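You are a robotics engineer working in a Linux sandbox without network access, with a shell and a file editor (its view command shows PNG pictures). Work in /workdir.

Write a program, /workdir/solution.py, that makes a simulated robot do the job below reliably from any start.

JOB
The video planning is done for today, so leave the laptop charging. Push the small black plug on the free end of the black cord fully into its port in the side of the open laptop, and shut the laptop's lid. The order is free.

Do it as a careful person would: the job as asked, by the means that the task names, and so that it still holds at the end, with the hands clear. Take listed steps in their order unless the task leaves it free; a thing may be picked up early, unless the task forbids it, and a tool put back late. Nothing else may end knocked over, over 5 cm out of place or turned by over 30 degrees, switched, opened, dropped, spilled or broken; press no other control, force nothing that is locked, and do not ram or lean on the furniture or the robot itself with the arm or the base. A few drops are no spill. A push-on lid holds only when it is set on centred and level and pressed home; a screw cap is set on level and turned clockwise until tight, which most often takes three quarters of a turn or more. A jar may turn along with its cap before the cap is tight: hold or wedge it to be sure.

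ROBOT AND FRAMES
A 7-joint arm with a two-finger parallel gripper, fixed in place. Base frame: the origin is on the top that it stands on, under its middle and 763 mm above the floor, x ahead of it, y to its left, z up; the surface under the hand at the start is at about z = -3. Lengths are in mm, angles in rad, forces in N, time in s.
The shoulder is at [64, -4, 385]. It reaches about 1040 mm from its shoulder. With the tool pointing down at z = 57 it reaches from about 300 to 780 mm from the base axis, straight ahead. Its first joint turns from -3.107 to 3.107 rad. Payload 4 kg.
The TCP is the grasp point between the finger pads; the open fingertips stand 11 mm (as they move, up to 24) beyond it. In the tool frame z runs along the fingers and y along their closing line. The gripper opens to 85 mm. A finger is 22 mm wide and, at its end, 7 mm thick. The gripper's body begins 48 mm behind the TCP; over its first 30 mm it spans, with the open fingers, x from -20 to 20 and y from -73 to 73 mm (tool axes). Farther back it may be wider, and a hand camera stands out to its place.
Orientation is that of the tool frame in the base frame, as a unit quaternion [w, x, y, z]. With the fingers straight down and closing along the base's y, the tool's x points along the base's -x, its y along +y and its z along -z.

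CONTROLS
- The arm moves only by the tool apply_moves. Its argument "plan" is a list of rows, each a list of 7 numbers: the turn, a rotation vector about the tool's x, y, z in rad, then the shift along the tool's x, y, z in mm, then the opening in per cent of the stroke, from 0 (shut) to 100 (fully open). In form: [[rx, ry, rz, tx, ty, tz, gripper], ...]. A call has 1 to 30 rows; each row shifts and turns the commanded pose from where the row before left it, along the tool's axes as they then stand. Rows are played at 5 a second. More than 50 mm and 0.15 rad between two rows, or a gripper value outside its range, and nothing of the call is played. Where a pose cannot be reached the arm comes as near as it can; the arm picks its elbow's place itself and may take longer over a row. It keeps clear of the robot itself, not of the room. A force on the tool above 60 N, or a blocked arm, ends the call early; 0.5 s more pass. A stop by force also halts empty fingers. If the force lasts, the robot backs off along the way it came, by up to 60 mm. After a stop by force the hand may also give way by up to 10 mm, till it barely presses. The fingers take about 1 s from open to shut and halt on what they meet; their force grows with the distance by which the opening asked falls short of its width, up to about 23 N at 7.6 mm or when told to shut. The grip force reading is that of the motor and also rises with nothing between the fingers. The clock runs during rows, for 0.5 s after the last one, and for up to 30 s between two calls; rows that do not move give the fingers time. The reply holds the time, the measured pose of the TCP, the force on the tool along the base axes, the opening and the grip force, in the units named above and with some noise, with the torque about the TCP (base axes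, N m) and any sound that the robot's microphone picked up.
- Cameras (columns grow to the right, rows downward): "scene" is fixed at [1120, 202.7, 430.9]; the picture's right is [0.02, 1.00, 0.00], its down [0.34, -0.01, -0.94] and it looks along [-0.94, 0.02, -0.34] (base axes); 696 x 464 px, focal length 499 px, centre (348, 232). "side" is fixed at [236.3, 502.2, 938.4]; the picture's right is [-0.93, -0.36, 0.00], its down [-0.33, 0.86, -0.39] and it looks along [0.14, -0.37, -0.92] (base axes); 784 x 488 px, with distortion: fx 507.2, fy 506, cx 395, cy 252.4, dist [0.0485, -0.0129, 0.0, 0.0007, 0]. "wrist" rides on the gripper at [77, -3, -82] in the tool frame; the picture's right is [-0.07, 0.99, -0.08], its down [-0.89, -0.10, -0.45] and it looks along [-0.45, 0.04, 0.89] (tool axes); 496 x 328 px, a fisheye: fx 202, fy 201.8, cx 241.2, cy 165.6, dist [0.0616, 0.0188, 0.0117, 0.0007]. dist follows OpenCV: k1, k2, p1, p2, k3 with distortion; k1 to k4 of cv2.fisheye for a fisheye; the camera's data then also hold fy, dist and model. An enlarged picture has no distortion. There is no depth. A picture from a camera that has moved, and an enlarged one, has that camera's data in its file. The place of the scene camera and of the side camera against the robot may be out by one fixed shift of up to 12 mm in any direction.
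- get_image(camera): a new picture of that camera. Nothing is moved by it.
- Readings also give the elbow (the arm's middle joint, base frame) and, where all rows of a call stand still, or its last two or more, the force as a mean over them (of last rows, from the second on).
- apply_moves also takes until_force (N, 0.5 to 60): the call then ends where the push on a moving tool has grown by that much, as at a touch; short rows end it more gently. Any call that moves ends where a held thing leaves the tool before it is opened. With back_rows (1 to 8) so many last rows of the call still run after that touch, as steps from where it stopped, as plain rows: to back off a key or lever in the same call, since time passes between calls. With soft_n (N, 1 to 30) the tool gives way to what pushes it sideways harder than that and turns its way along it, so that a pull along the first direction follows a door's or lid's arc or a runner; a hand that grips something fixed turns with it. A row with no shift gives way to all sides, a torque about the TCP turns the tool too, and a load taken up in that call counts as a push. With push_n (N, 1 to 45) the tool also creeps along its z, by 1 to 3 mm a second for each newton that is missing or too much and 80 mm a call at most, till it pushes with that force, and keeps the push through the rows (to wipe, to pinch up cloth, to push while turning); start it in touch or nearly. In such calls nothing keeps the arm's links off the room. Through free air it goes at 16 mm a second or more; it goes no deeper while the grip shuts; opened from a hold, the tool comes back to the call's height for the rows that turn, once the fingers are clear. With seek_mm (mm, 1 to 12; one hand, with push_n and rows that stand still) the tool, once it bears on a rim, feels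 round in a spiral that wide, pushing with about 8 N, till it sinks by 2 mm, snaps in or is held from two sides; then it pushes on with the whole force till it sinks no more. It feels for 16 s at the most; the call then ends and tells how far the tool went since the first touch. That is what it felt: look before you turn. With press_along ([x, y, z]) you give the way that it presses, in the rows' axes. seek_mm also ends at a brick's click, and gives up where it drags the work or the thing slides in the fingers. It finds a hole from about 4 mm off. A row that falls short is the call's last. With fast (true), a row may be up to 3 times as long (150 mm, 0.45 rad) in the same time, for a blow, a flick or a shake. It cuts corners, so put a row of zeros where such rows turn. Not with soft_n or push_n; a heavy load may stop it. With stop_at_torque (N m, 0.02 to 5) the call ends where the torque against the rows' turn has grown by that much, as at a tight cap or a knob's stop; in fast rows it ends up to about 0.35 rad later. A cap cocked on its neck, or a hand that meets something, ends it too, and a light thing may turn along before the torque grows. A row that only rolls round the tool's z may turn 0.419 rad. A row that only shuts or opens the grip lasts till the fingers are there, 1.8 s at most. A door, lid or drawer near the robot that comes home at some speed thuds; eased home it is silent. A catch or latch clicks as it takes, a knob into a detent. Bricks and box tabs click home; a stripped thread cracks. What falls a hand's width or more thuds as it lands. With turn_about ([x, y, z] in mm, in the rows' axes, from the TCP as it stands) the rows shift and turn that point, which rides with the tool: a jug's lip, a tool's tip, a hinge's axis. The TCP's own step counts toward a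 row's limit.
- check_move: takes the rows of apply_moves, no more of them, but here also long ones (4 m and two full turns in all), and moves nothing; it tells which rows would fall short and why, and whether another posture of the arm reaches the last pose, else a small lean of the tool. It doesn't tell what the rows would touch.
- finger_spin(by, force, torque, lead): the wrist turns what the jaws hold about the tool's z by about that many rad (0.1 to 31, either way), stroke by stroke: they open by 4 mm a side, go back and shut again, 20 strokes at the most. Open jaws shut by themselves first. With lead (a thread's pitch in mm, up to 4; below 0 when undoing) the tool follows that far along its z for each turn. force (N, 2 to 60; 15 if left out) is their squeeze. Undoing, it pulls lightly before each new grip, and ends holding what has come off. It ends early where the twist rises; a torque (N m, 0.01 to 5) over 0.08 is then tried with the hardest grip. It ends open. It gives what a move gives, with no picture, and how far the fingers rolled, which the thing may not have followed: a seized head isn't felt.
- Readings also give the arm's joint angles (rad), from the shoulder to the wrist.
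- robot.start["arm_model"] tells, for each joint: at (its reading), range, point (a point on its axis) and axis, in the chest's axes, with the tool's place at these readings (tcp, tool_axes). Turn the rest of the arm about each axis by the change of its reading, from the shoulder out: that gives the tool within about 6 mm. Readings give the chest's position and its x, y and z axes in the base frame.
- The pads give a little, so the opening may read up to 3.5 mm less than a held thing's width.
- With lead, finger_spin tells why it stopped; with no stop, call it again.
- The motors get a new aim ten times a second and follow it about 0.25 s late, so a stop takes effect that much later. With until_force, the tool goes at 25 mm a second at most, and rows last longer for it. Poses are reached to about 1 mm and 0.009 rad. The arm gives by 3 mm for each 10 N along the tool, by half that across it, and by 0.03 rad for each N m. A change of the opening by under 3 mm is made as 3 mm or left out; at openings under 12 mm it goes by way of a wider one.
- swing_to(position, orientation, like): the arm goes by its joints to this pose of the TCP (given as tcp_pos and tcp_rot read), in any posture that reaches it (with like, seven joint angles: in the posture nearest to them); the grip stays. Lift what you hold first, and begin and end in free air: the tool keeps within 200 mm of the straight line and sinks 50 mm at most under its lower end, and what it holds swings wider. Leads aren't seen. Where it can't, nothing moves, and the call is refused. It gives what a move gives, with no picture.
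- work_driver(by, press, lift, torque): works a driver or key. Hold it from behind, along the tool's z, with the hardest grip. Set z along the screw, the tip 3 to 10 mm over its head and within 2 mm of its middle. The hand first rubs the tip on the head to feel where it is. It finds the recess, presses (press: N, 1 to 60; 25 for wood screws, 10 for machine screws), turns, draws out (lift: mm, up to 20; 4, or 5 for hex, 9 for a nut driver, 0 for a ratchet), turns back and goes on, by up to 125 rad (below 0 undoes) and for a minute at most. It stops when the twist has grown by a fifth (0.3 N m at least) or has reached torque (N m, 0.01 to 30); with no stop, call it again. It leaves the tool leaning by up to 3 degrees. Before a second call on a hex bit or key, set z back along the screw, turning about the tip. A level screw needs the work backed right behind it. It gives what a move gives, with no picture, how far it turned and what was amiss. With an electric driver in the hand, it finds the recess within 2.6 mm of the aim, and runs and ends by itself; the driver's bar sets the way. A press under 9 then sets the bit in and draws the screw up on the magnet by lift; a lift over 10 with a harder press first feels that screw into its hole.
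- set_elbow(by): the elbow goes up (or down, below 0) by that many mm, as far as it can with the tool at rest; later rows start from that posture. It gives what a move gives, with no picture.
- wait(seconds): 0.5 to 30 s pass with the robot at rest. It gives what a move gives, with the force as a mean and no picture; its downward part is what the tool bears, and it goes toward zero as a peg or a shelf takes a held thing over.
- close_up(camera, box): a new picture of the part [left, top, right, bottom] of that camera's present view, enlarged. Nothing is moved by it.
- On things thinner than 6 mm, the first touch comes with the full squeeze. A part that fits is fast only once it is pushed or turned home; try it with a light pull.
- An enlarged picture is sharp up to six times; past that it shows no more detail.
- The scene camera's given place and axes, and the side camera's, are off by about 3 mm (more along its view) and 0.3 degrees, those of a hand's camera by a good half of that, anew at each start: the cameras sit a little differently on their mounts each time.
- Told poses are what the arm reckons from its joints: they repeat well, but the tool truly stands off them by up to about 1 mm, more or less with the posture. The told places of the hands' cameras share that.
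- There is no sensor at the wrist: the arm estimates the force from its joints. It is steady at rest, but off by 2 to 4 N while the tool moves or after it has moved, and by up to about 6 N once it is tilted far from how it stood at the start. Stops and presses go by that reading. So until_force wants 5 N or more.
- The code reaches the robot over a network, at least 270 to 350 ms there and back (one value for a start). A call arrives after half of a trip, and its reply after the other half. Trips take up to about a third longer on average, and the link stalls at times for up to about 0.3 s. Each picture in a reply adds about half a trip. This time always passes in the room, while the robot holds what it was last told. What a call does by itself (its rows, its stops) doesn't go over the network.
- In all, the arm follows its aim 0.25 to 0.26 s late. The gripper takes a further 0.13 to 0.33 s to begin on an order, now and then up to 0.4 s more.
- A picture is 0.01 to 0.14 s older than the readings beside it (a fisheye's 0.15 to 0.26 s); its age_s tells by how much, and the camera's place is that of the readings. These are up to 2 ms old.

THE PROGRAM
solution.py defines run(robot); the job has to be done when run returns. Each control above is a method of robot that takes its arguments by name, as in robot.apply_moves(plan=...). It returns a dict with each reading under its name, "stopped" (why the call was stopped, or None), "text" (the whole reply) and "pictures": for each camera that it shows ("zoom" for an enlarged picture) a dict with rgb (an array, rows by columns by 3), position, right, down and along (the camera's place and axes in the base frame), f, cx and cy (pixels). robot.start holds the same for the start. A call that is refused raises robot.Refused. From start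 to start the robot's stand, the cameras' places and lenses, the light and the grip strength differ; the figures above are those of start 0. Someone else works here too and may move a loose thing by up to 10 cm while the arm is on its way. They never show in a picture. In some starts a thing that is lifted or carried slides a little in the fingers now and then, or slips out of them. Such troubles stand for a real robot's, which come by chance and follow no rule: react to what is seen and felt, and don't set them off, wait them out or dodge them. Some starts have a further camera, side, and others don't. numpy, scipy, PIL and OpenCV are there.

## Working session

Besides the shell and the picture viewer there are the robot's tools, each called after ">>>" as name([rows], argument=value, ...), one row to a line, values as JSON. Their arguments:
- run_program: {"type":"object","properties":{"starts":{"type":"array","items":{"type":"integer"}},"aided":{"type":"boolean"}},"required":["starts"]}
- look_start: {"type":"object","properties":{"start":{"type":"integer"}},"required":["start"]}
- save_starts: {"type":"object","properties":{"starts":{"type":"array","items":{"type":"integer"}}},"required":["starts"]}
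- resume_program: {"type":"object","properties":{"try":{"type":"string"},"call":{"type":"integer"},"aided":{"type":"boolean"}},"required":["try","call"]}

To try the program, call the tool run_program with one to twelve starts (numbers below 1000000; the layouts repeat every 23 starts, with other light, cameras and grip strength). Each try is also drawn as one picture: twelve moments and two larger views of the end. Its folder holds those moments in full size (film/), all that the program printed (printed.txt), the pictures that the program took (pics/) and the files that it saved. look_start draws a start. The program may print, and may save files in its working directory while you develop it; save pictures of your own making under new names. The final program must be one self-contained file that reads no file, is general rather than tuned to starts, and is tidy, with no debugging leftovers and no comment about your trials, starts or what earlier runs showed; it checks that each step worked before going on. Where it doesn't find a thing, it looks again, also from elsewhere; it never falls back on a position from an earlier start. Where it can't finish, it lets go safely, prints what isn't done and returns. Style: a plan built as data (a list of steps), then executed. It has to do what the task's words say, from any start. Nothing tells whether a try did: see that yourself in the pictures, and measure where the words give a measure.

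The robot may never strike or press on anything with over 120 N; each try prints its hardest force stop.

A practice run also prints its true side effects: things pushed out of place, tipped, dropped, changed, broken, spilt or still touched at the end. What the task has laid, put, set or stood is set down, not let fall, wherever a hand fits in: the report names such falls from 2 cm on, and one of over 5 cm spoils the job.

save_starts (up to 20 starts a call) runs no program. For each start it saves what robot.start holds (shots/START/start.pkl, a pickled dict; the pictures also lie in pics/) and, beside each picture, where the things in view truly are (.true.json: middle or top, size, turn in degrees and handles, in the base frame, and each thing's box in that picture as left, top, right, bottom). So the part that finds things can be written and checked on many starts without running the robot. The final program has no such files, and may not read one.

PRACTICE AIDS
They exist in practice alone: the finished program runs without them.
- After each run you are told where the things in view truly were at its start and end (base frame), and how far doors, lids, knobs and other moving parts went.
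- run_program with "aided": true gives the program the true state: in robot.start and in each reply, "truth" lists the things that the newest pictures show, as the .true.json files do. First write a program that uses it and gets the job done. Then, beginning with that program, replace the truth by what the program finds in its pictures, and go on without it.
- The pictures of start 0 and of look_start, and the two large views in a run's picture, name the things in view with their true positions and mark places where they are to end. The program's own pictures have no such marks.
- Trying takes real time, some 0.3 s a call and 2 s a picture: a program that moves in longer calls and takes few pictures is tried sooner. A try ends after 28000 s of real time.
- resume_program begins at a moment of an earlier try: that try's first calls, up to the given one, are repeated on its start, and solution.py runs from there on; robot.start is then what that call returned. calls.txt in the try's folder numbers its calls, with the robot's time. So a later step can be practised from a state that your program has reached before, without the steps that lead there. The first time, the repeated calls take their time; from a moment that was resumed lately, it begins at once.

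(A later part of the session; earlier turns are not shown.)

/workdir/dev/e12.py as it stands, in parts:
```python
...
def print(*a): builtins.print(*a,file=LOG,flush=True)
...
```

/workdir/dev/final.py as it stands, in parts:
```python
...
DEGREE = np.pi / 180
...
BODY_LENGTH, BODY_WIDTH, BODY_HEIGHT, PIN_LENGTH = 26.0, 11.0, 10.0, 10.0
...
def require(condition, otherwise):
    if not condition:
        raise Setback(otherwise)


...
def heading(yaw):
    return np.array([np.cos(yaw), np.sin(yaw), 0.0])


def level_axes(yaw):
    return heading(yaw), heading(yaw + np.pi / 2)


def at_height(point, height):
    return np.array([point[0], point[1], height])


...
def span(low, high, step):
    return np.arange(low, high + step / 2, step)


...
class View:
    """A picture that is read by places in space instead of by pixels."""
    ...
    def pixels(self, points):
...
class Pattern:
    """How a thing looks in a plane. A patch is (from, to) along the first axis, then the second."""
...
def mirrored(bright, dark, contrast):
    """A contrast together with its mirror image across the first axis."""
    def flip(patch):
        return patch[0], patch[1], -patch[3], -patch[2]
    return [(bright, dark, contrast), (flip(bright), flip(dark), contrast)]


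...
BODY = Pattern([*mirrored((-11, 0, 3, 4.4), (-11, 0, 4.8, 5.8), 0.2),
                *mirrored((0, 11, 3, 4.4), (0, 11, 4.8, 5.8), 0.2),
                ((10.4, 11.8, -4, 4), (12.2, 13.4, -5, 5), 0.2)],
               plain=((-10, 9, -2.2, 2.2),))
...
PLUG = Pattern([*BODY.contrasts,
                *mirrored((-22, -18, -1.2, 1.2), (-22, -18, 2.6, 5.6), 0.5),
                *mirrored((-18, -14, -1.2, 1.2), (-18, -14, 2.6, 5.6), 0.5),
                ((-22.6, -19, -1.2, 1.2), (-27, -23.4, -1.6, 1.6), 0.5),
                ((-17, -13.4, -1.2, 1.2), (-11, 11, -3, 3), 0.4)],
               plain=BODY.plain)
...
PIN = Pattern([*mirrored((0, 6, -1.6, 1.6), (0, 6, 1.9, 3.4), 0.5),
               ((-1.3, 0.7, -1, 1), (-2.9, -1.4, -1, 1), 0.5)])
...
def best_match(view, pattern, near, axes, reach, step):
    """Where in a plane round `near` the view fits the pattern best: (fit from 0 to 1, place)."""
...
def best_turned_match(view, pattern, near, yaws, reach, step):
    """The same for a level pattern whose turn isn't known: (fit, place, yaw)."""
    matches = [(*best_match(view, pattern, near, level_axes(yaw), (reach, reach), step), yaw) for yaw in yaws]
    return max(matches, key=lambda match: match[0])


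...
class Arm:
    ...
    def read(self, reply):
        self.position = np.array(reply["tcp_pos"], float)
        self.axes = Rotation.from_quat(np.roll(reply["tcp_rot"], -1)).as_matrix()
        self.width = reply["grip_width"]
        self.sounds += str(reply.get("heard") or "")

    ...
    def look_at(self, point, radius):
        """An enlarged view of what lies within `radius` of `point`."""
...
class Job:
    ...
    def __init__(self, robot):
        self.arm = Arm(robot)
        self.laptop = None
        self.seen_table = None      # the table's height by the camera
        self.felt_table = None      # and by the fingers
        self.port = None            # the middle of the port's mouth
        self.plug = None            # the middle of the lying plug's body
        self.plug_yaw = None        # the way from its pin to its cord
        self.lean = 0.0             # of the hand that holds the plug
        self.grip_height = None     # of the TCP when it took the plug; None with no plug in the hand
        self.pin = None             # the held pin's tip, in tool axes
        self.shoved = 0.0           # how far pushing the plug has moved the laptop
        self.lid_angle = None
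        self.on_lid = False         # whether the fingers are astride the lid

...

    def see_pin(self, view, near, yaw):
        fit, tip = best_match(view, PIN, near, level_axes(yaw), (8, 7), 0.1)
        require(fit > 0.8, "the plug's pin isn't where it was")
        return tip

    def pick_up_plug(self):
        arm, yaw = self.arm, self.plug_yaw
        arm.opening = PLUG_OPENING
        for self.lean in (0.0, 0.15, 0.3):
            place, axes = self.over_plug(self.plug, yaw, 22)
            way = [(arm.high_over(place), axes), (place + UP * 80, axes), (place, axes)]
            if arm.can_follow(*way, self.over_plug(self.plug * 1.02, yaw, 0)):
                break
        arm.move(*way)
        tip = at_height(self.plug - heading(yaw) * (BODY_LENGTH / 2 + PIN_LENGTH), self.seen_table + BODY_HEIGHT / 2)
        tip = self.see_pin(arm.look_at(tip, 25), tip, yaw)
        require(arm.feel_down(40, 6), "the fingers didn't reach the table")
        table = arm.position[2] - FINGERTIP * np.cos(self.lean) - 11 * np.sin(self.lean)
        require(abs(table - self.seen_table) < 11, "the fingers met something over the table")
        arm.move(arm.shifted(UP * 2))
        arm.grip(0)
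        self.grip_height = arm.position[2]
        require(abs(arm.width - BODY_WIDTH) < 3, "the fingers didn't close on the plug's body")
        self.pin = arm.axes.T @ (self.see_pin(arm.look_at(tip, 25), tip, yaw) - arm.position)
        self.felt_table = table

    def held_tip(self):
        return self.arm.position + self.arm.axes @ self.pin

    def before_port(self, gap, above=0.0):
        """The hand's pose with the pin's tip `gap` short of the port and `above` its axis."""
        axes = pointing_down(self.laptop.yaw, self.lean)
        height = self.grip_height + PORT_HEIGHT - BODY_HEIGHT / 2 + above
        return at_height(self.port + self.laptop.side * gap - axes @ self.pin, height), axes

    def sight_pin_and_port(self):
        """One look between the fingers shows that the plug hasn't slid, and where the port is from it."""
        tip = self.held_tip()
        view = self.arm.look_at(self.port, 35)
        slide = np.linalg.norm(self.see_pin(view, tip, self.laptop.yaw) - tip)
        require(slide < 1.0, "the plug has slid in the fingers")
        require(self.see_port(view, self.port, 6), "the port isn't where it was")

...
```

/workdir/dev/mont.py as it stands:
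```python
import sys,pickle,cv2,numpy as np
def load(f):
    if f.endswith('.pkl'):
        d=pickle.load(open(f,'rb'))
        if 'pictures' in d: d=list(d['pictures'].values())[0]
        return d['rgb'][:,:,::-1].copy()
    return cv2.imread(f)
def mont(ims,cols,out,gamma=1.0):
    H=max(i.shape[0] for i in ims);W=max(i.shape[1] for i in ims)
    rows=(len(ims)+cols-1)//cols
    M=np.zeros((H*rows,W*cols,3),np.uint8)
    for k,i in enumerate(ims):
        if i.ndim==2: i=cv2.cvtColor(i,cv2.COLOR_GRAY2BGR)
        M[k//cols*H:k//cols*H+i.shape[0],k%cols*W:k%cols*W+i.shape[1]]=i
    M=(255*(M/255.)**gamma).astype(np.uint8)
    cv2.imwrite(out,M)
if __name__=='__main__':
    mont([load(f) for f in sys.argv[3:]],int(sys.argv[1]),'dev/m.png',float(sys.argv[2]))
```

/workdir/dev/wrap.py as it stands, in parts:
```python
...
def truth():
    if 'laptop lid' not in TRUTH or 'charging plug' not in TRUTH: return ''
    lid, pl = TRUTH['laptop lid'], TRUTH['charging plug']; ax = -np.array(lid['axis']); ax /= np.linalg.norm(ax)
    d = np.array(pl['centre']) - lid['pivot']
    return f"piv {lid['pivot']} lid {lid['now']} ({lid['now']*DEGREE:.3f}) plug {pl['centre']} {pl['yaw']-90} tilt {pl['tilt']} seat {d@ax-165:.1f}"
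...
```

```bash
cd /workdir && cat $(ls -d runs/* | tail -1)/log.txt | cut -c1-170
```

```text
find_laptop t 0 piv [330.0, 379.0, 8.0] lid 127.4 (2.224) plug [601.0, 286.0, 2.0] 32.0 tilt 90 seat 102.1
      mv [468.4, -25.2, 346.1] F [0.1, 0.1, 0.0] w 85.3  
      mv [399.8, 250.5, 370.2] F [-0.3, -0.9, -1.5] w 85.3  
    spot_deck v2 0.995 hinge [328.17 387.97  11.  ] yaw 2.00 312.0x216.0 
      mv [345.4, 278.4, 330.2] F [0.8, -0.3, -0.5] w 85.3  
      mv [526.5, 284.5, 329.5] F [-0.6, -0.5, -0.7] w 85.3  
    fit_deck v4 1.000 hinge [329.15 382.79  10.63] yaw 1.86 305.1x210.8 
find_port t 12.2 piv [330.0, 379.0, 8.0] lid 127.4 (2.224) plug [601.0, 286.0, 2.0] 32.0 tilt 90 seat 102.1
      mv [563.2, 342.1, 289.7] F [0.7, 0.0, -1.0] w 85.3  
      mv [552.4, 341.6, 51.5] F [-0.5, 0.5, -0.9] w 85.3  
    best_match PORT v5 0.954 [483.09 343.17   6.33] [-0.12  3.8  -0.4 ]
find_plug t 16.6 piv [330.0, 379.0, 8.0] lid 127.4 (2.224) plug [601.0, 286.0, 2.0] 32.0 tilt 90 seat 102.1
      mv [552.9, 341.6, 290.6] F [-0.4, -1.2, -0.1] w 85.3  
      mv [538.2, 321.1, 290.4] F [0.3, 0.4, -0.5] w 85.3  
    best_turned_match PLUG v6 0.704 [599.62 290.76   8.63] 0.611 [-14.5  -36.65   0.  ]
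      mv [523.9, 283.7, 290.9] F [-0.1, -0.1, 0.4] w 85.3  
    best_turned_match PLUG v7 0.875 [599.95 290.26   8.63] 0.576 [ 0.33 -0.5   0.  ]
pick_up_plug t 23.5 piv [330.0, 379.0, 8.0] lid 127.4 (2.224) plug [601.0, 286.0, 2.0] 32.0 tilt 90 seat 102.1
      mv [603.5, 292.7, 45.4] F [-0.3, -0.5, 0.0] w 28.3  
    best_match PIN v8 0.797 [578.43 276.76   4.63] [-2.23 -0.97  0.  ]
  SETBACK Setback("the plug's pin isn't where it was")
      mv [604.2, 292.9, 290.8] F [-0.1, -0.5, -0.3] w 28.3  
find_plug t 30.2 piv [330.0, 379.0, 8.0] lid 127.4 (2.224) plug [601.0, 286.0, 2.0] 32.0 tilt 90 seat 102.1
      mv [538.1, 321.1, 291.1] F [0.2, 0.2, -1.5] w 28.3  
    best_turned_match PLUG v9 0.703 [599.62 290.76   8.63] 0.611 [-14.5  -36.65   0.  ]
      mv [523.7, 283.7, 290.9] F [0.4, 1.3, -1.0] w 28.3  
    best_turned_match PLUG v10 0.874 [599.67 290.32   8.63] 0.585 [ 0.05 -0.44  0.  ]
pick_up_plug t 35.0 piv [330.0, 379.0, 8.0] lid 127.4 (2.224) plug [601.0, 286.0, 2.0] 32.0 tilt 90 seat 102.1
      mv [603.4, 292.4, 45.8] F [0.6, -0.5, 0.6] w 28.3  
    best_match PIN v11 0.800 [578.27 276.63   4.63] [-2.22 -0.99  0.  ]
  SETBACK Setback("the plug's pin isn't where it was")
      mv [603.0, 293.2, 291.3] F [-0.1, -0.5, -0.6] w 28.3  
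find_plug t 41.9 piv [330.0, 379.0, 8.0] lid 127.4 (2.224) plug [601.0, 286.0, 2.0] 32.0 tilt 90 seat 102.1
      mv [538.2, 320.8, 291.1] F [0.9, -1.2, -0.9] w 28.3  
    best_turned_match PLUG v12 0.699 [599.05 290.36   8.63] 0.611 [-15.08 -37.05   0.  ]
      mv [522.9, 283.2, 290.9] F [-0.1, 0.3, -0.7] w 28.3  
    best_turned_match PLUG v13 0.875 [599.77 290.35   8.63] 0.576 [ 0.72 -0.01  0.  ]
pick_up_plug t 46.8 piv [330.0, 379.0, 8.0] lid 127.4 (2.224) plug [601.0, 286.0, 2.0] 32.0 tilt 90 seat 102.1
      mv [603.5, 293.0, 45.2] F [0.9, -1.0, -0.6] w 28.3  
    best_match PIN v14 0.796 [578.13 276.66   4.63] [-2.34 -1.16  0.  ]
  SETBACK Setback("the plug's pin isn't where it was")
      mv [603.1, 292.7, 291.3] F [-0.1, 0.4, 0.7] w 28.3  
find_plug t 53.6 piv [330.0, 379.0, 8.0] lid 127.4 (2.224) plug [601.0, 286.0, 2.0] 32.0 tilt 90 seat 102.1
      mv [538.2, 320.8, 290.7] F [0.4, 0.0, 0.1] w 28.3  
    best_turned_match PLUG v15 0.646 [600.05 290.18   8.63] 0.524 [-14.07 -37.22   0.  ]
      mv [523.6, 283.5, 291.3] F [-0.3, -0.1, -0.9] w 28.3  
    best_turned_match PLUG v16 0.875 [600.05 290.18   8.63] 0.576 [0. 0. 0.]
pick_up_plug t 58.5 piv [330.0, 379.0, 8.0] lid 127.4 (2.224) plug [601.0, 286.0, 2.0] 32.0 tilt 90 seat 102.1
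      mv [603.7, 292.5, 46.1] F [-0.6, 0.2, -1.2] w 28.3  
    best_match PIN v17 0.807 [578.53 276.69   4.63] [-2.23 -0.97  0.  ]
      mv [604.2, 293.3, 21.7] F [-1.2, -0.6, 1.9] w 28.3  stopped in row 15: the force on the tool changed by as much as was asked; the commanded po
      mv [603.7, 293.1, 23.8] F [-0.2, -0.1, -0.8] w 28.3  
      mv [603.8, 293.1, 23.6] F [-0.5, -0.6, -0.7] w 10.9  
    best_match PIN v18 0.739 [575.89 278.91   4.63] [-2.64  2.22  0.  ]
  SETBACK Setback("the plug's pin isn't where it was")
      mv [603.8, 293.1, 23.6] F [-0.5, -0.6, -0.9] w 10.9  
      mv [603.8, 293.1, 23.6] F [-0.3, -0.4, -0.9] w 28.1  
      mv [603.3, 291.6, 289.9] F [0.0, -1.0, -0.6] w 28.1  
find_plug t 76.2 piv [330.0, 379.0, 8.0] lid 127.4 (2.224) plug [598.0, 289.0, 2.0] 32.0 tilt 90 seat 99.2
      mv [537.1, 319.7, 290.4] F [0.1, -0.4, 0.0] w 28.1  
    best_turned_match PLUG v19 0.712 [597.69 292.87   8.63] 0.524 [-16.43 -34.54   0.  ]
      mv [521.0, 285.4, 290.2] F [-0.2, 0.3, -0.7] w 28.1  
    best_turned_match PLUG v20 0.880 [597.86 292.97   8.63] 0.567 [0.17 0.11 0.  ]
pick_up_plug t 80.8 piv [330.0, 379.0, 8.0] lid 127.4 (2.224) plug [598.0, 289.0, 2.0] 32.0 tilt 90 seat 99.2
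      mv [602.0, 295.3, 44.1] F [0.5, -0.4, 0.4] w 28.1  
    best_match PIN v21 0.815 [575.59 279.73   4.63] [-2.88 -0.88  0.  ]
      mv [602.2, 295.1, 21.6] F [0.0, -1.0, 1.7] w 28.1  stopped in row 15: the force on the tool changed by as much as was asked; the commanded po
      mv [601.9, 295.2, 23.7] F [0.1, -0.4, -0.9] w 28.1  
      mv [601.8, 295.1, 23.4] F [0.2, -0.3, -0.9] w 11.2  
    best_match PIN v22 0.761 [574.15 281.43   4.63] [-1.44  1.69  0.  ]
  SETBACK Setback("the plug's pin isn't where it was")
      mv [601.9, 295.2, 23.4] F [0.1, -0.2, -0.8] w 11.2  
      mv [601.8, 295.2, 23.4] F [0.0, -0.4, -0.8] w 28.1  
      mv [601.3, 295.1, 290.4] F [-0.8, -0.2, 1.0] w 28.1  
find_laptop t 98.1 piv [330.0, 379.0, 8.0] lid 127.4 (2.224) plug [597.0, 291.0, 2.0] 30.0 tilt 90 seat 98.3
      mv [601.4, 295.1, 289.5] F [-0.7, -0.2, 1.0] w 84.8  
      mv [399.9, 250.2, 370.7] F [1.2, 0.1, 0.5] w 84.8  
    spot_deck v23 0.996 hinge [328.17 387.97  11.  ] yaw 2.00 312.0x216.0 
      mv [345.5, 278.8, 330.4] F [1.0, -1.0, 0.4] w 84.8  
      mv [526.4, 284.8, 329.6] F [-1.1, -1.3, -1.2] w 84.8  
    fit_deck v25 1.000 hinge [329.32 382.63  10.92] yaw 1.85 304.8x210.5 
measure_lid t 107.6 piv [330.0, 379.0, 8.0] lid 127.4 (2.224) plug [597.0, 291.0, 2.0] 30.0 tilt 90 seat 98.3
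      mv [368.4, 229.5, 350.0] F [0.5, -0.6, -1.6] w 84.8  
      mv [360.5, 449.7, 349.4] F [0.2, 0.0, 0.0] w 84.8  
    spot_lid v27 0.753 2.234 
bring_lid_upright t 112.5 piv [330.0, 379.0, 8.0] lid 127.4 (2.224) plug [597.0, 291.0, 2.0] 30.0 tilt 90 seat 98.3
      mv [306.7, 530.0, 225.9] F [0.2, -0.7, -0.6] w 49.9  
      mv [330.9, 503.4, 158.5] F [-0.4, -0.7, 0.1] w 49.9  
      mv [330.6, 502.2, 158.7] F [-0.6, -3.4, 1.1] w 4.4  
      mv [334.2, 387.3, 202.2] F [-1.7, 2.9, -4.1] w 4.4  
      mv [334.6, 387.2, 201.6] F [-1.2, -1.2, -0.8] w 26.0  
      mv [314.8, 386.7, 265.6] F [0.9, -1.0, -1.6] w 26.0  
tip_lid_forward t 129.2 piv [330.0, 379.0, 8.0] lid 91.0 (1.588) plug [597.0, 291.0, 2.0] 30.0 tilt 90 seat 98.3
      mv [419.6, 392.1, 277.7] F [0.2, -0.1, -0.4] w 49.9  
      mv [419.7, 391.8, 200.6] F [0.6, -1.3, 1.0] w 49.9  
      mv [420.2, 391.5, 200.9] F [-0.3, -2.4, 1.4] w 4.4  
      mv [424.0, 275.8, 169.2] F [0.5, -4.4, 4.8] w 4.4  
      mv [423.9, 275.8, 169.2] F [-0.4, 0.0, 0.1] w 26.0  
      mv [423.9, 238.7, 221.3] F [0.1, -0.9, -1.6] w 26.0  
press_lid_shut t 145.4 piv [330.0, 379.0, 8.0] lid 55.1 (0.962) plug [597.0, 291.0, 2.0] 30.0 tilt 90 seat 98.3
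      mv [381.7, 310.8, 190.6] F [0.5, 0.0, -0.5] w 0.0  
      mv [384.6, 225.7, 52.8] F [0.6, -0.8, 0.7] w 0.0 click 
      mv [384.9, 226.3, 39.4] F [-0.5, 0.0, 1.3] w 0.0  stopped in row 11: the force on the tool changed by as much as was asked; the commanded po
      mv [384.1, 225.2, 289.7] F [0.3, 0.1, -1.6] w 0.0  
END 157.5 piv [330.0, 379.0, 8.0] lid -0.0 (-0.000) plug [597.0, 291.0, 2.0] 30.0 tilt 90 seat 98.3
```

```bash
cd /workdir && python3 dev/mont.py 4 0.7 runs/019_start0/v{6,7,8,18}.pkl
```

```text
(no output)
```

View /workdir/dev/m.png

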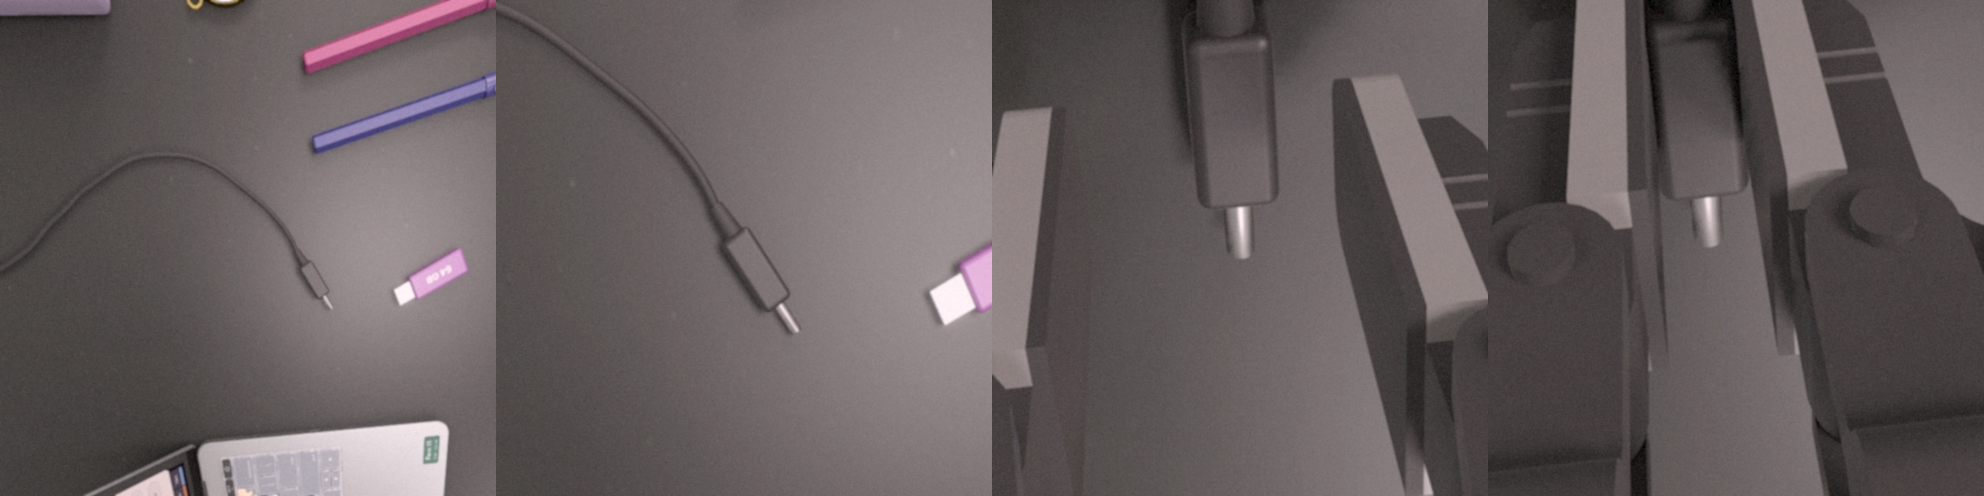

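```bash
cd /workdir && cat > dev/t6.py <<'EOF'
import pickle,sys
from final import *
np.set_printoptions(suppress=True,precision=2,linewidth=200)
def ld(f):
    d=pickle.load(open(f,'rb')); return View(list(d['pictures'].values())[0]),{t['name']:t for t in d['truth']}
def pl(h,f0,f1,c,ct):
    return Pattern([*BODY.contrasts,*mirrored((-22,-18,-h,h),(-22,-18,f0,f1),c),*mirrored((-18,-14,-h,h),(-18,-14,f0,f1),c),((-22.6,-19,-h,h),(-27,-23.4,-1.6,1.6),ct),((-17,-13.4,-h,h),(-11,11,-3,3),.4)],plain=BODY.plain)
P2=pl(.7,1.4,4.2,.4,.3); P3=pl(.7,1.4,4.2,.4,.3); P3.contrasts+=[((-11.6,-9.5,-4,4),(-13.3,-11.9,2,4.9),.15),((-11.6,-9.5,-4,4),(-13.3,-11.9,-4.9,-2),.15)]
P4=pl(.7,1.4,4.2,.4,.3); P4.plain=P4.plain+((-24,-16,3.5,7),(-24,-16,-7,-3.5))
Y=span(-180,175,5)*DEGREE
for f in ['runs/019_start0/v6.pkl','runs/019_start0/v15.pkl']+[f'runs/007_start{i}/b_plug.pkl' for i in (4,5,6,7,8,10,11)]:
    b,T=ld(f); P=np.array(T['charging plug']['centre']); near=np.r_[b.position[:2],P[2]+4]
    t=[best_turned_match(b,p,P+[0,0,4],Y,10,.7)[0] for p in (PLUG,P2,P3,P4)]
    u,v=b.pixels(P); m=np.zeros(b.grey.shape,np.uint8); cv2.circle(m,(int(u),int(v)),52,1,-1); b.grey=cv2.inpaint(b.grey.astype(np.uint8),m,3,cv2.INPAINT_TELEA).astype(np.float32)
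    print(f[5:],np.array(t),np.array([best_turned_match(b,p,near,Y,140,.7)[0] for p in (PLUG,P2,P3,P4)]))
EOF
python3 dev/t6.py
```

```text
019_start0/v6.pkl [0.68 0.78 0.78 0.69] [0.54 0.49 0.54 0.45]
019_start0/v15.pkl [0.71 0.81 0.8  0.74] [0.54 0.49 0.54 0.44]
007_start4/b_plug.pkl [0.93 0.94 0.95 0.9 ] [0.48 0.42 0.45 0.39]
007_start5/b_plug.pkl [0.89 0.98 0.98 0.93] [0.53 0.55 0.53 0.43]
007_start6/b_plug.pkl [0.96 0.97 0.97 0.93] [0.57 0.52 0.57 0.48]
007_start7/b_plug.pkl [0.9  0.96 0.97 0.83] [0.54 0.45 0.47 0.45]
007_start8/b_plug.pkl [0.91 0.97 0.97 0.94] [0.67 0.61 0.65 0.35]
007_start10/b_plug.pkl [0.81 0.9  0.91 0.86] [0.53 0.46 0.48 0.41]
007_start11/b_plug.pkl [0.85 0.96 0.96 0.9 ] [0.44 0.39 0.44 0.38]
```

```bash
cd /workdir && python3 - <<'EOF'
s=open('dev/final.py').read()
def rep(a,b):
    global s
    assert s.count(a)==1,(s.count(a),a); s=s.replace(a,b)
rep('''                *mirrored((-22, -18, -1.2, 1.2), (-22, -18, 2.6, 5.6), 0.5),
                *mirrored((-18, -14, -1.2, 1.2), (-18, -14, 2.6, 5.6), 0.5),
                ((-22.6, -19, -1.2, 1.2), (-27, -23.4, -1.6, 1.6), 0.5),
                ((-17, -13.4, -1.2, 1.2), (-11, 11, -3, 3), 0.4)],''','''                *mirrored((-22, -18, -0.7, 0.7), (-22, -18, 1.4, 4.2), 0.4),
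                *mirrored((-18, -14, -0.7, 0.7), (-18, -14, 1.4, 4.2), 0.4),
                ((-22.6, -19, -0.7, 0.7), (-27, -23.4, -1.6, 1.6), 0.3),
                ((-17, -13.4, -0.7, 0.7), (-11, 11, -3, 3), 0.4)],''')
rep('''    def see_pin(self, view, near, yaw):
        fit, tip = best_match(view, PIN, near, level_axes(yaw), (8, 7), 0.1)
        require(fit > 0.8, "the plug's pin isn't where it was")
        return tip
''','''    def held_tip(self):
        return self.arm.position + self.arm.axes @ self.pin

    def see_pin(self, view, near, yaw):
        fit, tip = best_match(view, PIN, near, level_axes(yaw), (9, 7), 0.1)
        seen = fit > 0.6
        self.pin = self.arm.axes.T @ ((tip if seen else near) - self.arm.position)
        return seen
''')
rep('''        tip = at_height(self.plug - heading(yaw) * (BODY_LENGTH / 2 + PIN_LENGTH), self.seen_table + BODY_HEIGHT / 2)
        tip = self.see_pin(arm.look_at(tip, 25), tip, yaw)
''','')
rep('''        self.pin = arm.axes.T @ (self.see_pin(arm.look_at(tip, 25), tip, yaw) - arm.position)
        self.felt_table = table

    def held_tip(self):
        return self.arm.position + self.arm.axes @ self.pin
''','''        tip = at_height(self.plug - heading(yaw) * (BODY_LENGTH / 2 + PIN_LENGTH), self.seen_table + BODY_HEIGHT / 2)
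        self.see_pin(arm.look_at(tip, 25), tip, yaw)
        self.pin_as_taken, self.felt_table = self.pin, table
''')
rep('''        tip = self.held_tip()
        view = self.arm.look_at(self.port, 35)
        slide = np.linalg.norm(self.see_pin(view, tip, self.laptop.yaw) - tip)
        require(slide < 1.0, "the plug has slid in the fingers")
''','''        view = self.arm.look_at(self.port, 35)
        require(self.see_pin(view, self.held_tip(), self.laptop.yaw), "the pin doesn't show between the fingers")
        require(np.linalg.norm(self.pin - self.pin_as_taken) < 1.1, "the plug has slid in the fingers")
''')
rep('''        self.pin = None             # the held pin's tip, in tool axes
''','''        self.pin = None             # the held pin's tip, in tool axes
        self.pin_as_taken = None
''')
open('dev/final.py','w').write(s)
EOF
cat dev/final.py dev/wrap.py > solution.py
```

```text
(no output)
```

>>> run_program(starts=[0,1,3], aided=true)

```text
start 0: the program ran to its end; ended at 128 s after 75 calls; force stops 0; side effects: none; picture: runs/020_start0/film.png
truly, at the start (base frame, mm): charging plug middle [601.0, 286.0, 2.0], turned 122.0 degrees; laptop lid middle [328.0, 447.0, 88.0], turned to 127.4 degrees (shut 0.0, open 127.0); sealed resin bottle middle [435.0, 6.0, 72.0], turned 69.0 degrees; sealed hardener bottle middle [578.0, 50.0, 72.0], turned 12.0 degrees; usb stick middle [599.0, 200.0, 1.0], turned 26.0 degrees; trackpad middle [336.0, 217.0, 7.0], slid to -0.0 (shut 0.0, open 1.0)
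truly, at the end (base frame, mm): charging plug middle [497.0, 340.0, 3.0], turned 92.0 degrees; laptop lid middle [334.0, 274.0, 13.0], turned to -0.0 degrees (shut 0.0, open 127.0); p key middle [403.0, 330.0, 8.0], slid to -0.0 (shut 0.0, open 1.0); minus key middle [412.0, 349.0, 8.0], slid to -0.0 (shut 0.0, open 1.0); left bracket key middle [422.0, 330.0, 8.0], slid to -0.0 (shut 0.0, open 1.0); zero key middle [393.0, 348.0, 8.0], slid to -0.0 (shut 0.0, open 1.0); o key middle [384.0, 329.0, 8.0], slid to -0.0 (shut 0.0, open 1.0); semicolon key middle [409.0, 311.0, 8.0], slid to -0.0 (shut 0.0, open 1.0); mute key middle [402.0, 362.0, 8.0], slid to -0.0 (shut 0.0, open 1.0); equals key middle [431.0, 349.0, 8.0], slid to -0.0 (shut 0.0, open 1.0); volume down key middle [421.0, 363.0, 8.0], slid to -0.0 (shut 0.0, open 1.0); l key middle [390.0, 311.0, 8.0], slid to -0.0 (shut 0.0, open 1.0); quote key middle [428.0, 312.0, 8.0], slid to -0.0 (shut 0.0, open 1.0); right bracket key middle [441.0, 331.0, 8.0], slid to -0.0 (shut 0.0, open 1.0); nine key middle [374.0, 347.0, 8.0], slid to -0.0 (shut 0.0, open 1.0); mark key middle [383.0, 362.0, 8.0], slid to -0.0 (shut 0.0, open 1.0)
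truly, parts that move: laptop lid turns from 0 (shut) to 127 (open) degrees: 127.4 at the start, -0 to 127.4 on the way, -0 at the end; trackpad slides from 0 (shut) to 1 (open) mm: -0 at the start, -0 to -0 on the way, -0 at the end; delete key slides from 0 (shut) to 1 (open) mm: -0 at the start, -0 to -0 on the way, -0 at the end; right alt key slides from 0 (shut) to 1 (open) mm: -0 at the start, -0 to -0 on the way, -0 at the end; left arrow key slides from 0 (shut) to 1 (open) mm: -0 at the start, -0 to -0 on the way, -0 at the end; full stop key slides from 0 (shut) to 1 (open) mm: -0 at the start, -0 to -0 on the way, -0 at the end; comma key slides from 0 (shut) to 1 (open) mm: -0 at the start, -0 to -0 on the way, -0 at the end; slash key slides from 0 (shut) to 1 (open) mm: -0 at the start, -0 to -0 on the way, -0 at the end
The plug is home and the lid is shut.

start 1: the program ran to its end; ended at 118 s after 66 calls; force stops 0; side effects: none; picture: runs/020_start1/film.png
truly, at the start (base frame, mm): charging plug middle [633.0, 260.0, -4.0], turned 56.0 degrees; laptop lid middle [394.0, 380.0, 82.0], turned to 127.4 degrees (shut 0.0, open 127.0); delete key middle [446.0, 198.0, 2.0], slid to -0.0 (shut 0.0, open 1.0); left arrow key middle [464.0, 196.0, 2.0], slid to -0.0 (shut 0.0, open 1.0); full stop key middle [443.0, 217.0, 2.0], slid to -0.0 (shut 0.0, open 1.0); slash key middle [462.0, 214.0, 2.0], slid to -0.0 (shut 0.0, open 1.0); right alt key middle [424.0, 200.0, 2.0], slid to -0.0 (shut 0.0, open 1.0); comma key middle [424.0, 219.0, 2.0], slid to -0.0 (shut 0.0, open 1.0); semicolon key middle [454.0, 234.0, 2.0], slid to -0.0 (shut 0.0, open 1.0); up arrow key middle [484.0, 198.0, 2.0], slid to -0.0 (shut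 0.0, open 1.0); down arrow key middle [483.0, 189.0, 2.0], slid to -0.0 (shut 0.0, open 1.0); l key middle [436.0, 236.0, 2.0], slid to -0.0 (shut 0.0, open 1.0); quote key middle [473.0, 232.0, 2.0], slid to -0.0 (shut 0.0, open 1.0); right shift key middle [492.0, 211.0, 2.0], slid to -0.0 (shut 0.0, open 1.0); m key middle [405.0, 221.0, 2.0], slid to -0.0 (shut 0.0, open 1.0); k key middle [417.0, 238.0, 2.0], slid to -0.0 (shut 0.0, open 1.0)
truly, at the end (base frame, mm): charging plug middle [546.0, 249.0, -3.0], turned 84.0 degrees; laptop lid middle [376.0, 206.0, 7.0], turned to -0.0 degrees (shut 0.0, open 127.0); p key middle [452.0, 252.0, 2.0], slid to -0.0 (shut 0.0, open 1.0); minus key middle [464.0, 269.0, 2.0], slid to -0.0 (shut 0.0, open 1.0); zero key middle [445.0, 271.0, 2.0], slid to -0.0 (shut 0.0, open 1.0); left bracket key middle [471.0, 250.0, 2.0], slid to -0.0 (shut 0.0, open 1.0); o key middle [433.0, 253.0, 2.0], slid to -0.0 (shut 0.0, open 1.0); mute key middle [455.0, 284.0, 2.0], slid to -0.0 (shut 0.0, open 1.0); semicolon key middle [455.0, 233.0, 2.0], slid to -0.0 (shut 0.0, open 1.0); equals key middle [482.0, 267.0, 2.0], slid to -0.0 (shut 0.0, open 1.0); volume down key middle [474.0, 282.0, 2.0], slid to -0.0 (shut 0.0, open 1.0); l key middle [436.0, 235.0, 2.0], slid to -0.0 (shut 0.0, open 1.0); mark key middle [437.0, 286.0, 2.0], slid to -0.0 (shut 0.0, open 1.0); nine key middle [426.0, 273.0, 2.0], slid to -0.0 (shut 0.0, open 1.0); quote key middle [474.0, 231.0, 2.0], slid to -0.0 (shut 0.0, open 1.0); right bracket key middle [490.0, 248.0, 2.0], slid to -0.0 (shut 0.0, open 1.0)
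truly, parts that move: laptop lid turns from 0 (shut) to 127 (open) degrees: 127.4 at the start, -0 to 127.4 on the way, -0 at the end; delete key slides from 0 (shut) to 1 (open) mm: -0 at the start, -0 to -0 on the way, -0 at the end; left arrow key slides from 0 (shut) to 1 (open) mm: -0 at the start, -0 to -0 on the way, -0 at the end; full stop key slides from 0 (shut) to 1 (open) mm: -0 at the start, -0 to -0 on the way, -0 at the end; slash key slides from 0 (shut) to 1 (open) mm: -0 at the start, -0 to -0 on the way, -0 at the end; right alt key slides from 0 (shut) to 1 (open) mm: -0 at the start, -0 to -0 on the way, -0 at the end; comma key slides from 0 (shut) to 1 (open) mm: -0 at the start, -0 to -0 on the way, -0 at the end; semicolon key slides from 0 (shut) to 1 (open) mm: -0 at the start, -0 to -0 on the way, -0 at the end
The plug is home and the lid is shut.

start 3: the program ran to its end; ended at 121 s after 66 calls; force stops 0; side effects: none; picture: runs/020_start3/film.png
truly, at the start (base frame, mm): charging plug middle [581.0, 336.0, -1.0], turned 45.0 degrees; laptop lid middle [312.0, 429.0, 85.0], turned to 127.4 degrees (shut 0.0, open 127.0); sealed hardener bottle middle [460.0, 13.0, 69.0], turned -96.0 degrees; lid middle [674.0, 176.0, 0.0], turned 19.0 degrees; usb stick middle [609.0, 246.0, -2.0], turned 17.0 degrees; lid middle [722.0, 181.0, 0.0], turned -1.0 degrees; right arrow key middle [444.0, 257.0, 5.0], slid to -0.0 (shut 0.0, open 1.0); felt pen middle [656.0, 234.0, -1.0], turned 19.0 degrees; down arrow key middle [425.0, 252.0, 5.0], slid to -0.0 (shut 0.0, open 1.0); up arrow key middle [425.0, 261.0, 5.0], slid to -0.0 (shut 0.0, open 1.0); left arrow key middle [406.0, 256.0, 5.0], slid to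 -0.0 (shut 0.0, open 1.0)
truly, at the end (base frame, mm): charging plug middle [479.0, 320.0, 0.0], turned 91.0 degrees; laptop lid middle [316.0, 257.0, 9.0], turned to -0.0 degrees (shut 0.0, open 127.0); minus key middle [395.0, 330.0, 5.0], slid to -0.0 (shut 0.0, open 1.0); zero key middle [376.0, 330.0, 5.0], slid to -0.0 (shut 0.0, open 1.0); p key middle [386.0, 312.0, 5.0], slid to -0.0 (shut 0.0, open 1.0); mute key middle [385.0, 344.0, 5.0], slid to -0.0 (shut 0.0, open 1.0); left bracket key middle [405.0, 312.0, 5.0], slid to -0.0 (shut 0.0, open 1.0); volume down key middle [404.0, 345.0, 5.0], slid to -0.0 (shut 0.0, open 1.0); equals key middle [414.0, 331.0, 5.0], slid to -0.0 (shut 0.0, open 1.0); o key middle [367.0, 311.0, 5.0], slid to -0.0 (shut 0.0, open 1.0); mark key middle [366.0, 344.0, 5.0], slid to -0.0 (shut 0.0, open 1.0); nine key middle [357.0, 329.0, 5.0], slid to -0.0 (shut 0.0, open 1.0); semicolon key middle [391.0, 293.0, 5.0], slid to -0.0 (shut 0.0, open 1.0); l key middle [372.0, 293.0, 5.0], slid to -0.0 (shut 0.0, open 1.0); right bracket key middle [424.0, 313.0, 5.0], slid to -0.0 (shut 0.0, open 1.0); quote key middle [410.0, 294.0, 5.0], slid to -0.0 (shut 0.0, open 1.0)
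truly, parts that move: laptop lid turns from 0 (shut) to 127 (open) degrees: 127.4 at the start, -0 to 127.4 on the way, -0 at the end; right arrow key slides from 0 (shut) to 1 (open) mm: -0 at the start, -0 to -0 on the way, -0 at the end; down arrow key slides from 0 (shut) to 1 (open) mm: -0 at the start, -0 to -0 on the way, -0 at the end; up arrow key slides from 0 (shut) to 1 (open) mm: -0 at the start, -0 to -0 on the way, -0 at the end; left arrow key slides from 0 (shut) to 1 (open) mm: -0 at the start, -0 to -0 on the way, -0 at the end; delete key slides from 0 (shut) to 1 (open) mm: -0 at the start, -0 to -0 on the way, -0 at the end; slash key slides from 0 (shut) to 1 (open) mm: -0 at the start, -0 to -0 on the way, -0 at the end; full stop key slides from 0 (shut) to 1 (open) mm: -0 at the start, -0 to -0 on the way, -0 at the end
The plug is home and the lid is shut.
```

```bash
cd /workdir && for d in runs/020_*; do echo == $d; sed -n '/^pick_up/,/^find_laptop/p' $d/log.txt | cut -c1-130; grep -A4 '^make_sure' $d/log.txt | tail -3|cut -c1-130; done
```

```text
== runs/020_start0
pick_up_plug t 23.2 piv [330.0, 379.0, 8.0] lid 127.4 (2.224) plug [601.0, 286.0, 2.0] 32.0 tilt 90 seat 102.1
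      mv [603.5, 293.3, 44.5] F [-0.2, -1.3, -0.8] w 28.3  
      mv [603.5, 293.5, 21.3] F [0.3, -0.5, 0.9] w 28.3  stopped in row 15: the force on the tool changed by as much as was asked;
      mv [603.3, 293.7, 23.8] F [0.1, -0.4, -1.1] w 28.3  
      mv [603.4, 293.7, 23.7] F [0.6, -0.6, -0.6] w 11.2  
    best_match PIN v8 0.729 [576.11 279.47   4.86] [-4.4   1.76  0.  ]
bring_plug_to_port t 34.2 piv [330.0, 379.0, 8.0] lid 127.4 (2.224) plug [598.0, 289.0, 2.0] 34.0 tilt 90 seat 99.2
      mv [603.4, 293.1, 40.0] F [1.1, 0.3, -1.5] w 11.2  
      mv [552.4, 341.5, 40.5] F [1.0, 0.2, -0.2] w 11.2  
    best_match PIN v9 0.961 [521.6  343.46  21.5 ] [-0.2  -0.11  0.  ]
    best_match PORT v9 0.967 [483.76 343.02   7.16] [ 0.01 -0.2   0.2 ]
      mv [523.1, 340.4, 25.8] F [1.1, -1.0, -0.4] w 11.2  
    best_match PIN v10 0.973 [492.4  342.75   6.8 ] [0.09 0.2  0.  ]
    best_match PORT v10 0.928 [483.53 342.42   6.76] [ 0.02 -0.6  -0.2 ]
      mv [518.9, 339.9, 25.8] F [1.9, -0.4, -0.8] w 11.2  
push_plug_home t 42.1 piv [330.0, 379.0, 8.0] lid 127.4 (2.224) plug [512.0, 340.0, 4.0] 2.0 tilt 90 seat 15.3
      mv [503.7, 339.8, 25.4] F [6.4, 1.2, -2.9] w 11.2 snap 
    wall_gap v11 0.200 
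      mv [503.8, 339.8, 25.2] F [3.1, 1.3, -1.5] w 11.2  
      mv [502.7, 338.8, 25.3] F [0.9, 0.1, -0.4] w 28.1  
make_sure_of_plug t 47.4 piv [330.0, 379.0, 8.0] lid 127.4 (2.224) plug [497.0, 340.0, 4.0] 2.0 tilt 90 seat 0.3
      mv [501.8, 339.3, 289.5] F [-0.3, -1.1, -0.2] w 28.1  
      mv [406.4, 335.3, 289.7] F [1.5, -0.1, -0.4] w 28.1  
    best_turned_match BODY v12 0.962 [496.83 343.23  10.96] 0.015 [0.79 0.41 0.  ]
    wall_gap v12 1.600 
      mv [501.4, 342.8, 44.4] F [0.4, -0.3, -1.6] w 28.1  
      mv [501.6, 343.3, 24.5] F [-1.2, 0.3, 1.2] w 28.1  
      mv [501.9, 340.0, 24.1] F [-0.7, -3.1, 0.8] w 11.2  
      mv [500.9, 339.7, 24.6] F [5.8, -2.4, 0.2] w 11.2  
      mv [501.0, 339.8, 24.4] F [2.1, -2.9, 0.1] w 11.2  
      mv [499.8, 343.1, 25.0] F [-0.6, -1.7, -0.8] w 28.1  
      mv [498.7, 343.6, 289.7] F [0.4, -0.8, -0.5] w 28.1  
      mv [406.4, 336.0, 289.3] F [0.3, -1.6, -0.9] w 28.1  
    best_turned_match BODY v13 0.967 [496.22 343.42  10.96] 0.032 [0.18 0.61 0.  ]
    wall_gap v13 0.800 
find_laptop t 66.9 piv [330.0, 379.0, 8.0] lid 127.4 (2.224) plug [497.0, 340.0, 3.0] 2.0 tilt 91 seat 0.3
    best_turned_match BODY v19 0.960 [496.43 343.22  10.96] 0.015 [0.39 0.41 0.  ]
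    wall_gap v19 1.000 
END 127.3 piv [330.0, 379.0, 8.0] lid -0.0 (-0.000) plug [497.0, 340.0, 3.0] 2.0 tilt 91 seat 0.3
== runs/020_start1
pick_up_plug t 27.5 piv [387.0, 312.0, 2.0] lid 127.4 (2.224) plug [633.0, 260.0, -4.0] -34.0 tilt 90 seat 85.2
      mv [634.2, 258.5, 36.5] F [-1.5, 0.6, -0.6] w 28.1  
      mv [633.6, 258.7, 13.6] F [-0.5, 0.4, 0.1] w 28.1  stopped in row 16: the force on the tool changed by as much as was asked;
      mv [633.7, 258.7, 15.8] F [-0.3, 1.0, -1.3] w 28.1  
      mv [633.7, 258.7, 15.5] F [-0.3, 1.0, -1.2] w 11.1  
    best_match PIN v8 0.965 [611.14 275.74  -3.29] [0.77 1.53 0.  ]
bring_plug_to_port t 38.8 piv [387.0, 312.0, 2.0] lid 127.4 (2.224) plug [633.0, 260.0, -4.0] -33.0 tilt 90 seat 85.2
      mv [633.6, 258.7, 33.2] F [1.3, 0.3, -1.9] w 10.8  
      mv [595.4, 243.2, 32.3] F [-0.2, -0.1, -0.8] w 10.8  
    best_match PIN v9 0.969 [567.6  248.02  13.41] [0.01 0.1  0.  ]
    best_match PORT v9 0.984 [530.04 252.04  -1.59] [ 0.02  0.2  -0.4 ]
      mv [567.0, 246.0, 17.5] F [-0.7, 0.6, -1.0] w 10.8  
    best_match PIN v10 0.956 [539.65 250.37  -1.39] [ 0.45 -0.45  0.  ]
    best_match PORT v10 0.976 [530.49 251.79  -0.59] [-0.02 -0.2   0.6 ]
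      mv [561.9, 247.3, 18.2] F [-1.3, -0.3, -0.1] w 10.8  
push_plug_home t 46.9 piv [387.0, 312.0, 2.0] lid 127.4 (2.224) plug [561.0, 247.0, -1.0] -6.0 tilt 90 seat 15.1
      mv [545.1, 248.2, 17.4] F [6.6, 0.5, -3.1] w 10.8 snap 
    wall_gap v11 0.200 
      mv [545.1, 248.2, 17.3] F [4.3, 0.4, -1.7] w 10.8  
      mv [544.3, 248.3, 17.3] F [1.1, 0.7, -0.3] w 28.4  
make_sure_of_plug t 51.9 piv [386.0, 312.0, 2.0] lid 127.4 (2.224) plug [544.0, 248.0, -2.0] -6.0 tilt 90 seat -0.4
      mv [544.7, 249.2, 290.1] F [-1.3, -0.6, -0.6] w 28.4  
      mv [455.3, 258.0, 289.5] F [0.8, 1.5, 0.0] w 28.4  
    best_turned_match BODY v12 0.983 [540.41 250.51   2.81] -0.126 [-0.22 -0.17  0.  ]
    wall_gap v12 0.400 
find_laptop t 56.0 piv [386.0, 312.0, 2.0] lid 127.4 (2.224) plug [544.0, 248.0, -2.0] -6.0 tilt 90 seat -0.4
    best_turned_match BODY v18 0.977 [542.49 251.04   2.81] -0.112 [1.86 0.4  0.  ]
    wall_gap v18 0.600 
END 117.3 piv [387.0, 310.0, 2.0] lid -0.0 (-0.000) plug [546.0, 249.0, -3.0] -6.0 tilt 90 seat -0.7
== runs/020_start3
pick_up_plug t 28.3 piv [313.0, 361.0, 4.0] lid 127.4 (2.224) plug [581.0, 336.0, -1.0] -45.0 tilt 90 seat 102.4
      mv [583.3, 335.7, 39.5] F [0.0, -0.4, 1.3] w 27.9  
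      mv [583.5, 336.2, 17.6] F [0.2, 0.4, 0.6] w 27.9  stopped in row 16: the force on the tool changed by as much as was asked; 
      mv [583.1, 335.7, 19.7] F [-0.3, -0.6, -0.5] w 27.9  
      mv [583.0, 335.7, 19.5] F [-0.2, -0.7, -0.5] w 10.8  
    best_match PIN v8 0.961 [566.49 356.31  -0.9 ] [2.75 0.94 0.  ]
bring_plug_to_port t 39.9 piv [313.0, 361.0, 4.0] lid 127.4 (2.224) plug [582.0, 337.0, -1.0] -44.0 tilt 90 seat 103.5
      mv [583.4, 335.1, 36.6] F [-1.3, 0.3, -1.1] w 10.8  
      mv [529.3, 320.5, 36.2] F [-0.1, -0.4, 1.2] w 11.2  
    best_match PIN v9 0.968 [502.76 323.55  15.64] [-0.4   0.19  0.  ]
    best_match PORT v9 0.956 [465.43 323.03   1.2 ] [0. 0. 0.]
      mv [500.8, 320.0, 21.0] F [1.8, -0.7, -1.3] w 10.8  
    best_match PIN v10 0.976 [474.32 322.86   0.5 ] [ 0.1 -0.2  0. ]
    best_match PORT v10 0.927 [465.43 322.83   0.6 ] [ 0.  -0.2 -0.6]
      mv [496.4, 319.8, 21.5] F [0.4, -0.2, -0.7] w 10.8  
push_plug_home t 48.3 piv [313.0, 361.0, 4.0] lid 127.4 (2.224) plug [495.0, 320.0, 1.0] 1.0 tilt 90 seat 16.1
      mv [480.7, 319.5, 21.4] F [4.9, -0.3, -1.4] w 10.8 snap 
    wall_gap v11 -0.700 
      mv [480.7, 319.5, 21.4] F [3.5, -0.4, -0.9] w 10.8  
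      mv [479.7, 320.3, 21.3] F [-0.1, -1.3, 0.3] w 28.5  
make_sure_of_plug t 53.3 piv [313.0, 362.0, 4.0] lid 127.4 (2.224) plug [479.0, 320.0, 0.0] 1.0 tilt 90 seat 0.1
      mv [479.2, 319.3, 290.4] F [0.8, -0.3, -0.1] w 28.5  
      mv [388.1, 325.1, 289.5] F [-0.3, -0.5, -0.4] w 28.5  
    best_turned_match BODY v12 0.977 [477.99 323.     5.2 ] 0.001 [0.6 0.  0. ]
    wall_gap v12 0.600 
find_laptop t 57.5 piv [313.0, 362.0, 4.0] lid 127.4 (2.224) plug [479.0, 320.0, 0.0] 1.0 tilt 90 seat 0.1
    best_turned_match BODY v18 0.977 [477.99 323.2    5.2 ] 0.001 [0.6 0.2 0. ]
    wall_gap v18 0.800 
END 120.2 piv [313.0, 362.0, 4.0] lid -0.0 (-0.000) plug [479.0, 320.0, 0.0] 1.0 tilt 90 seat -0.3
```

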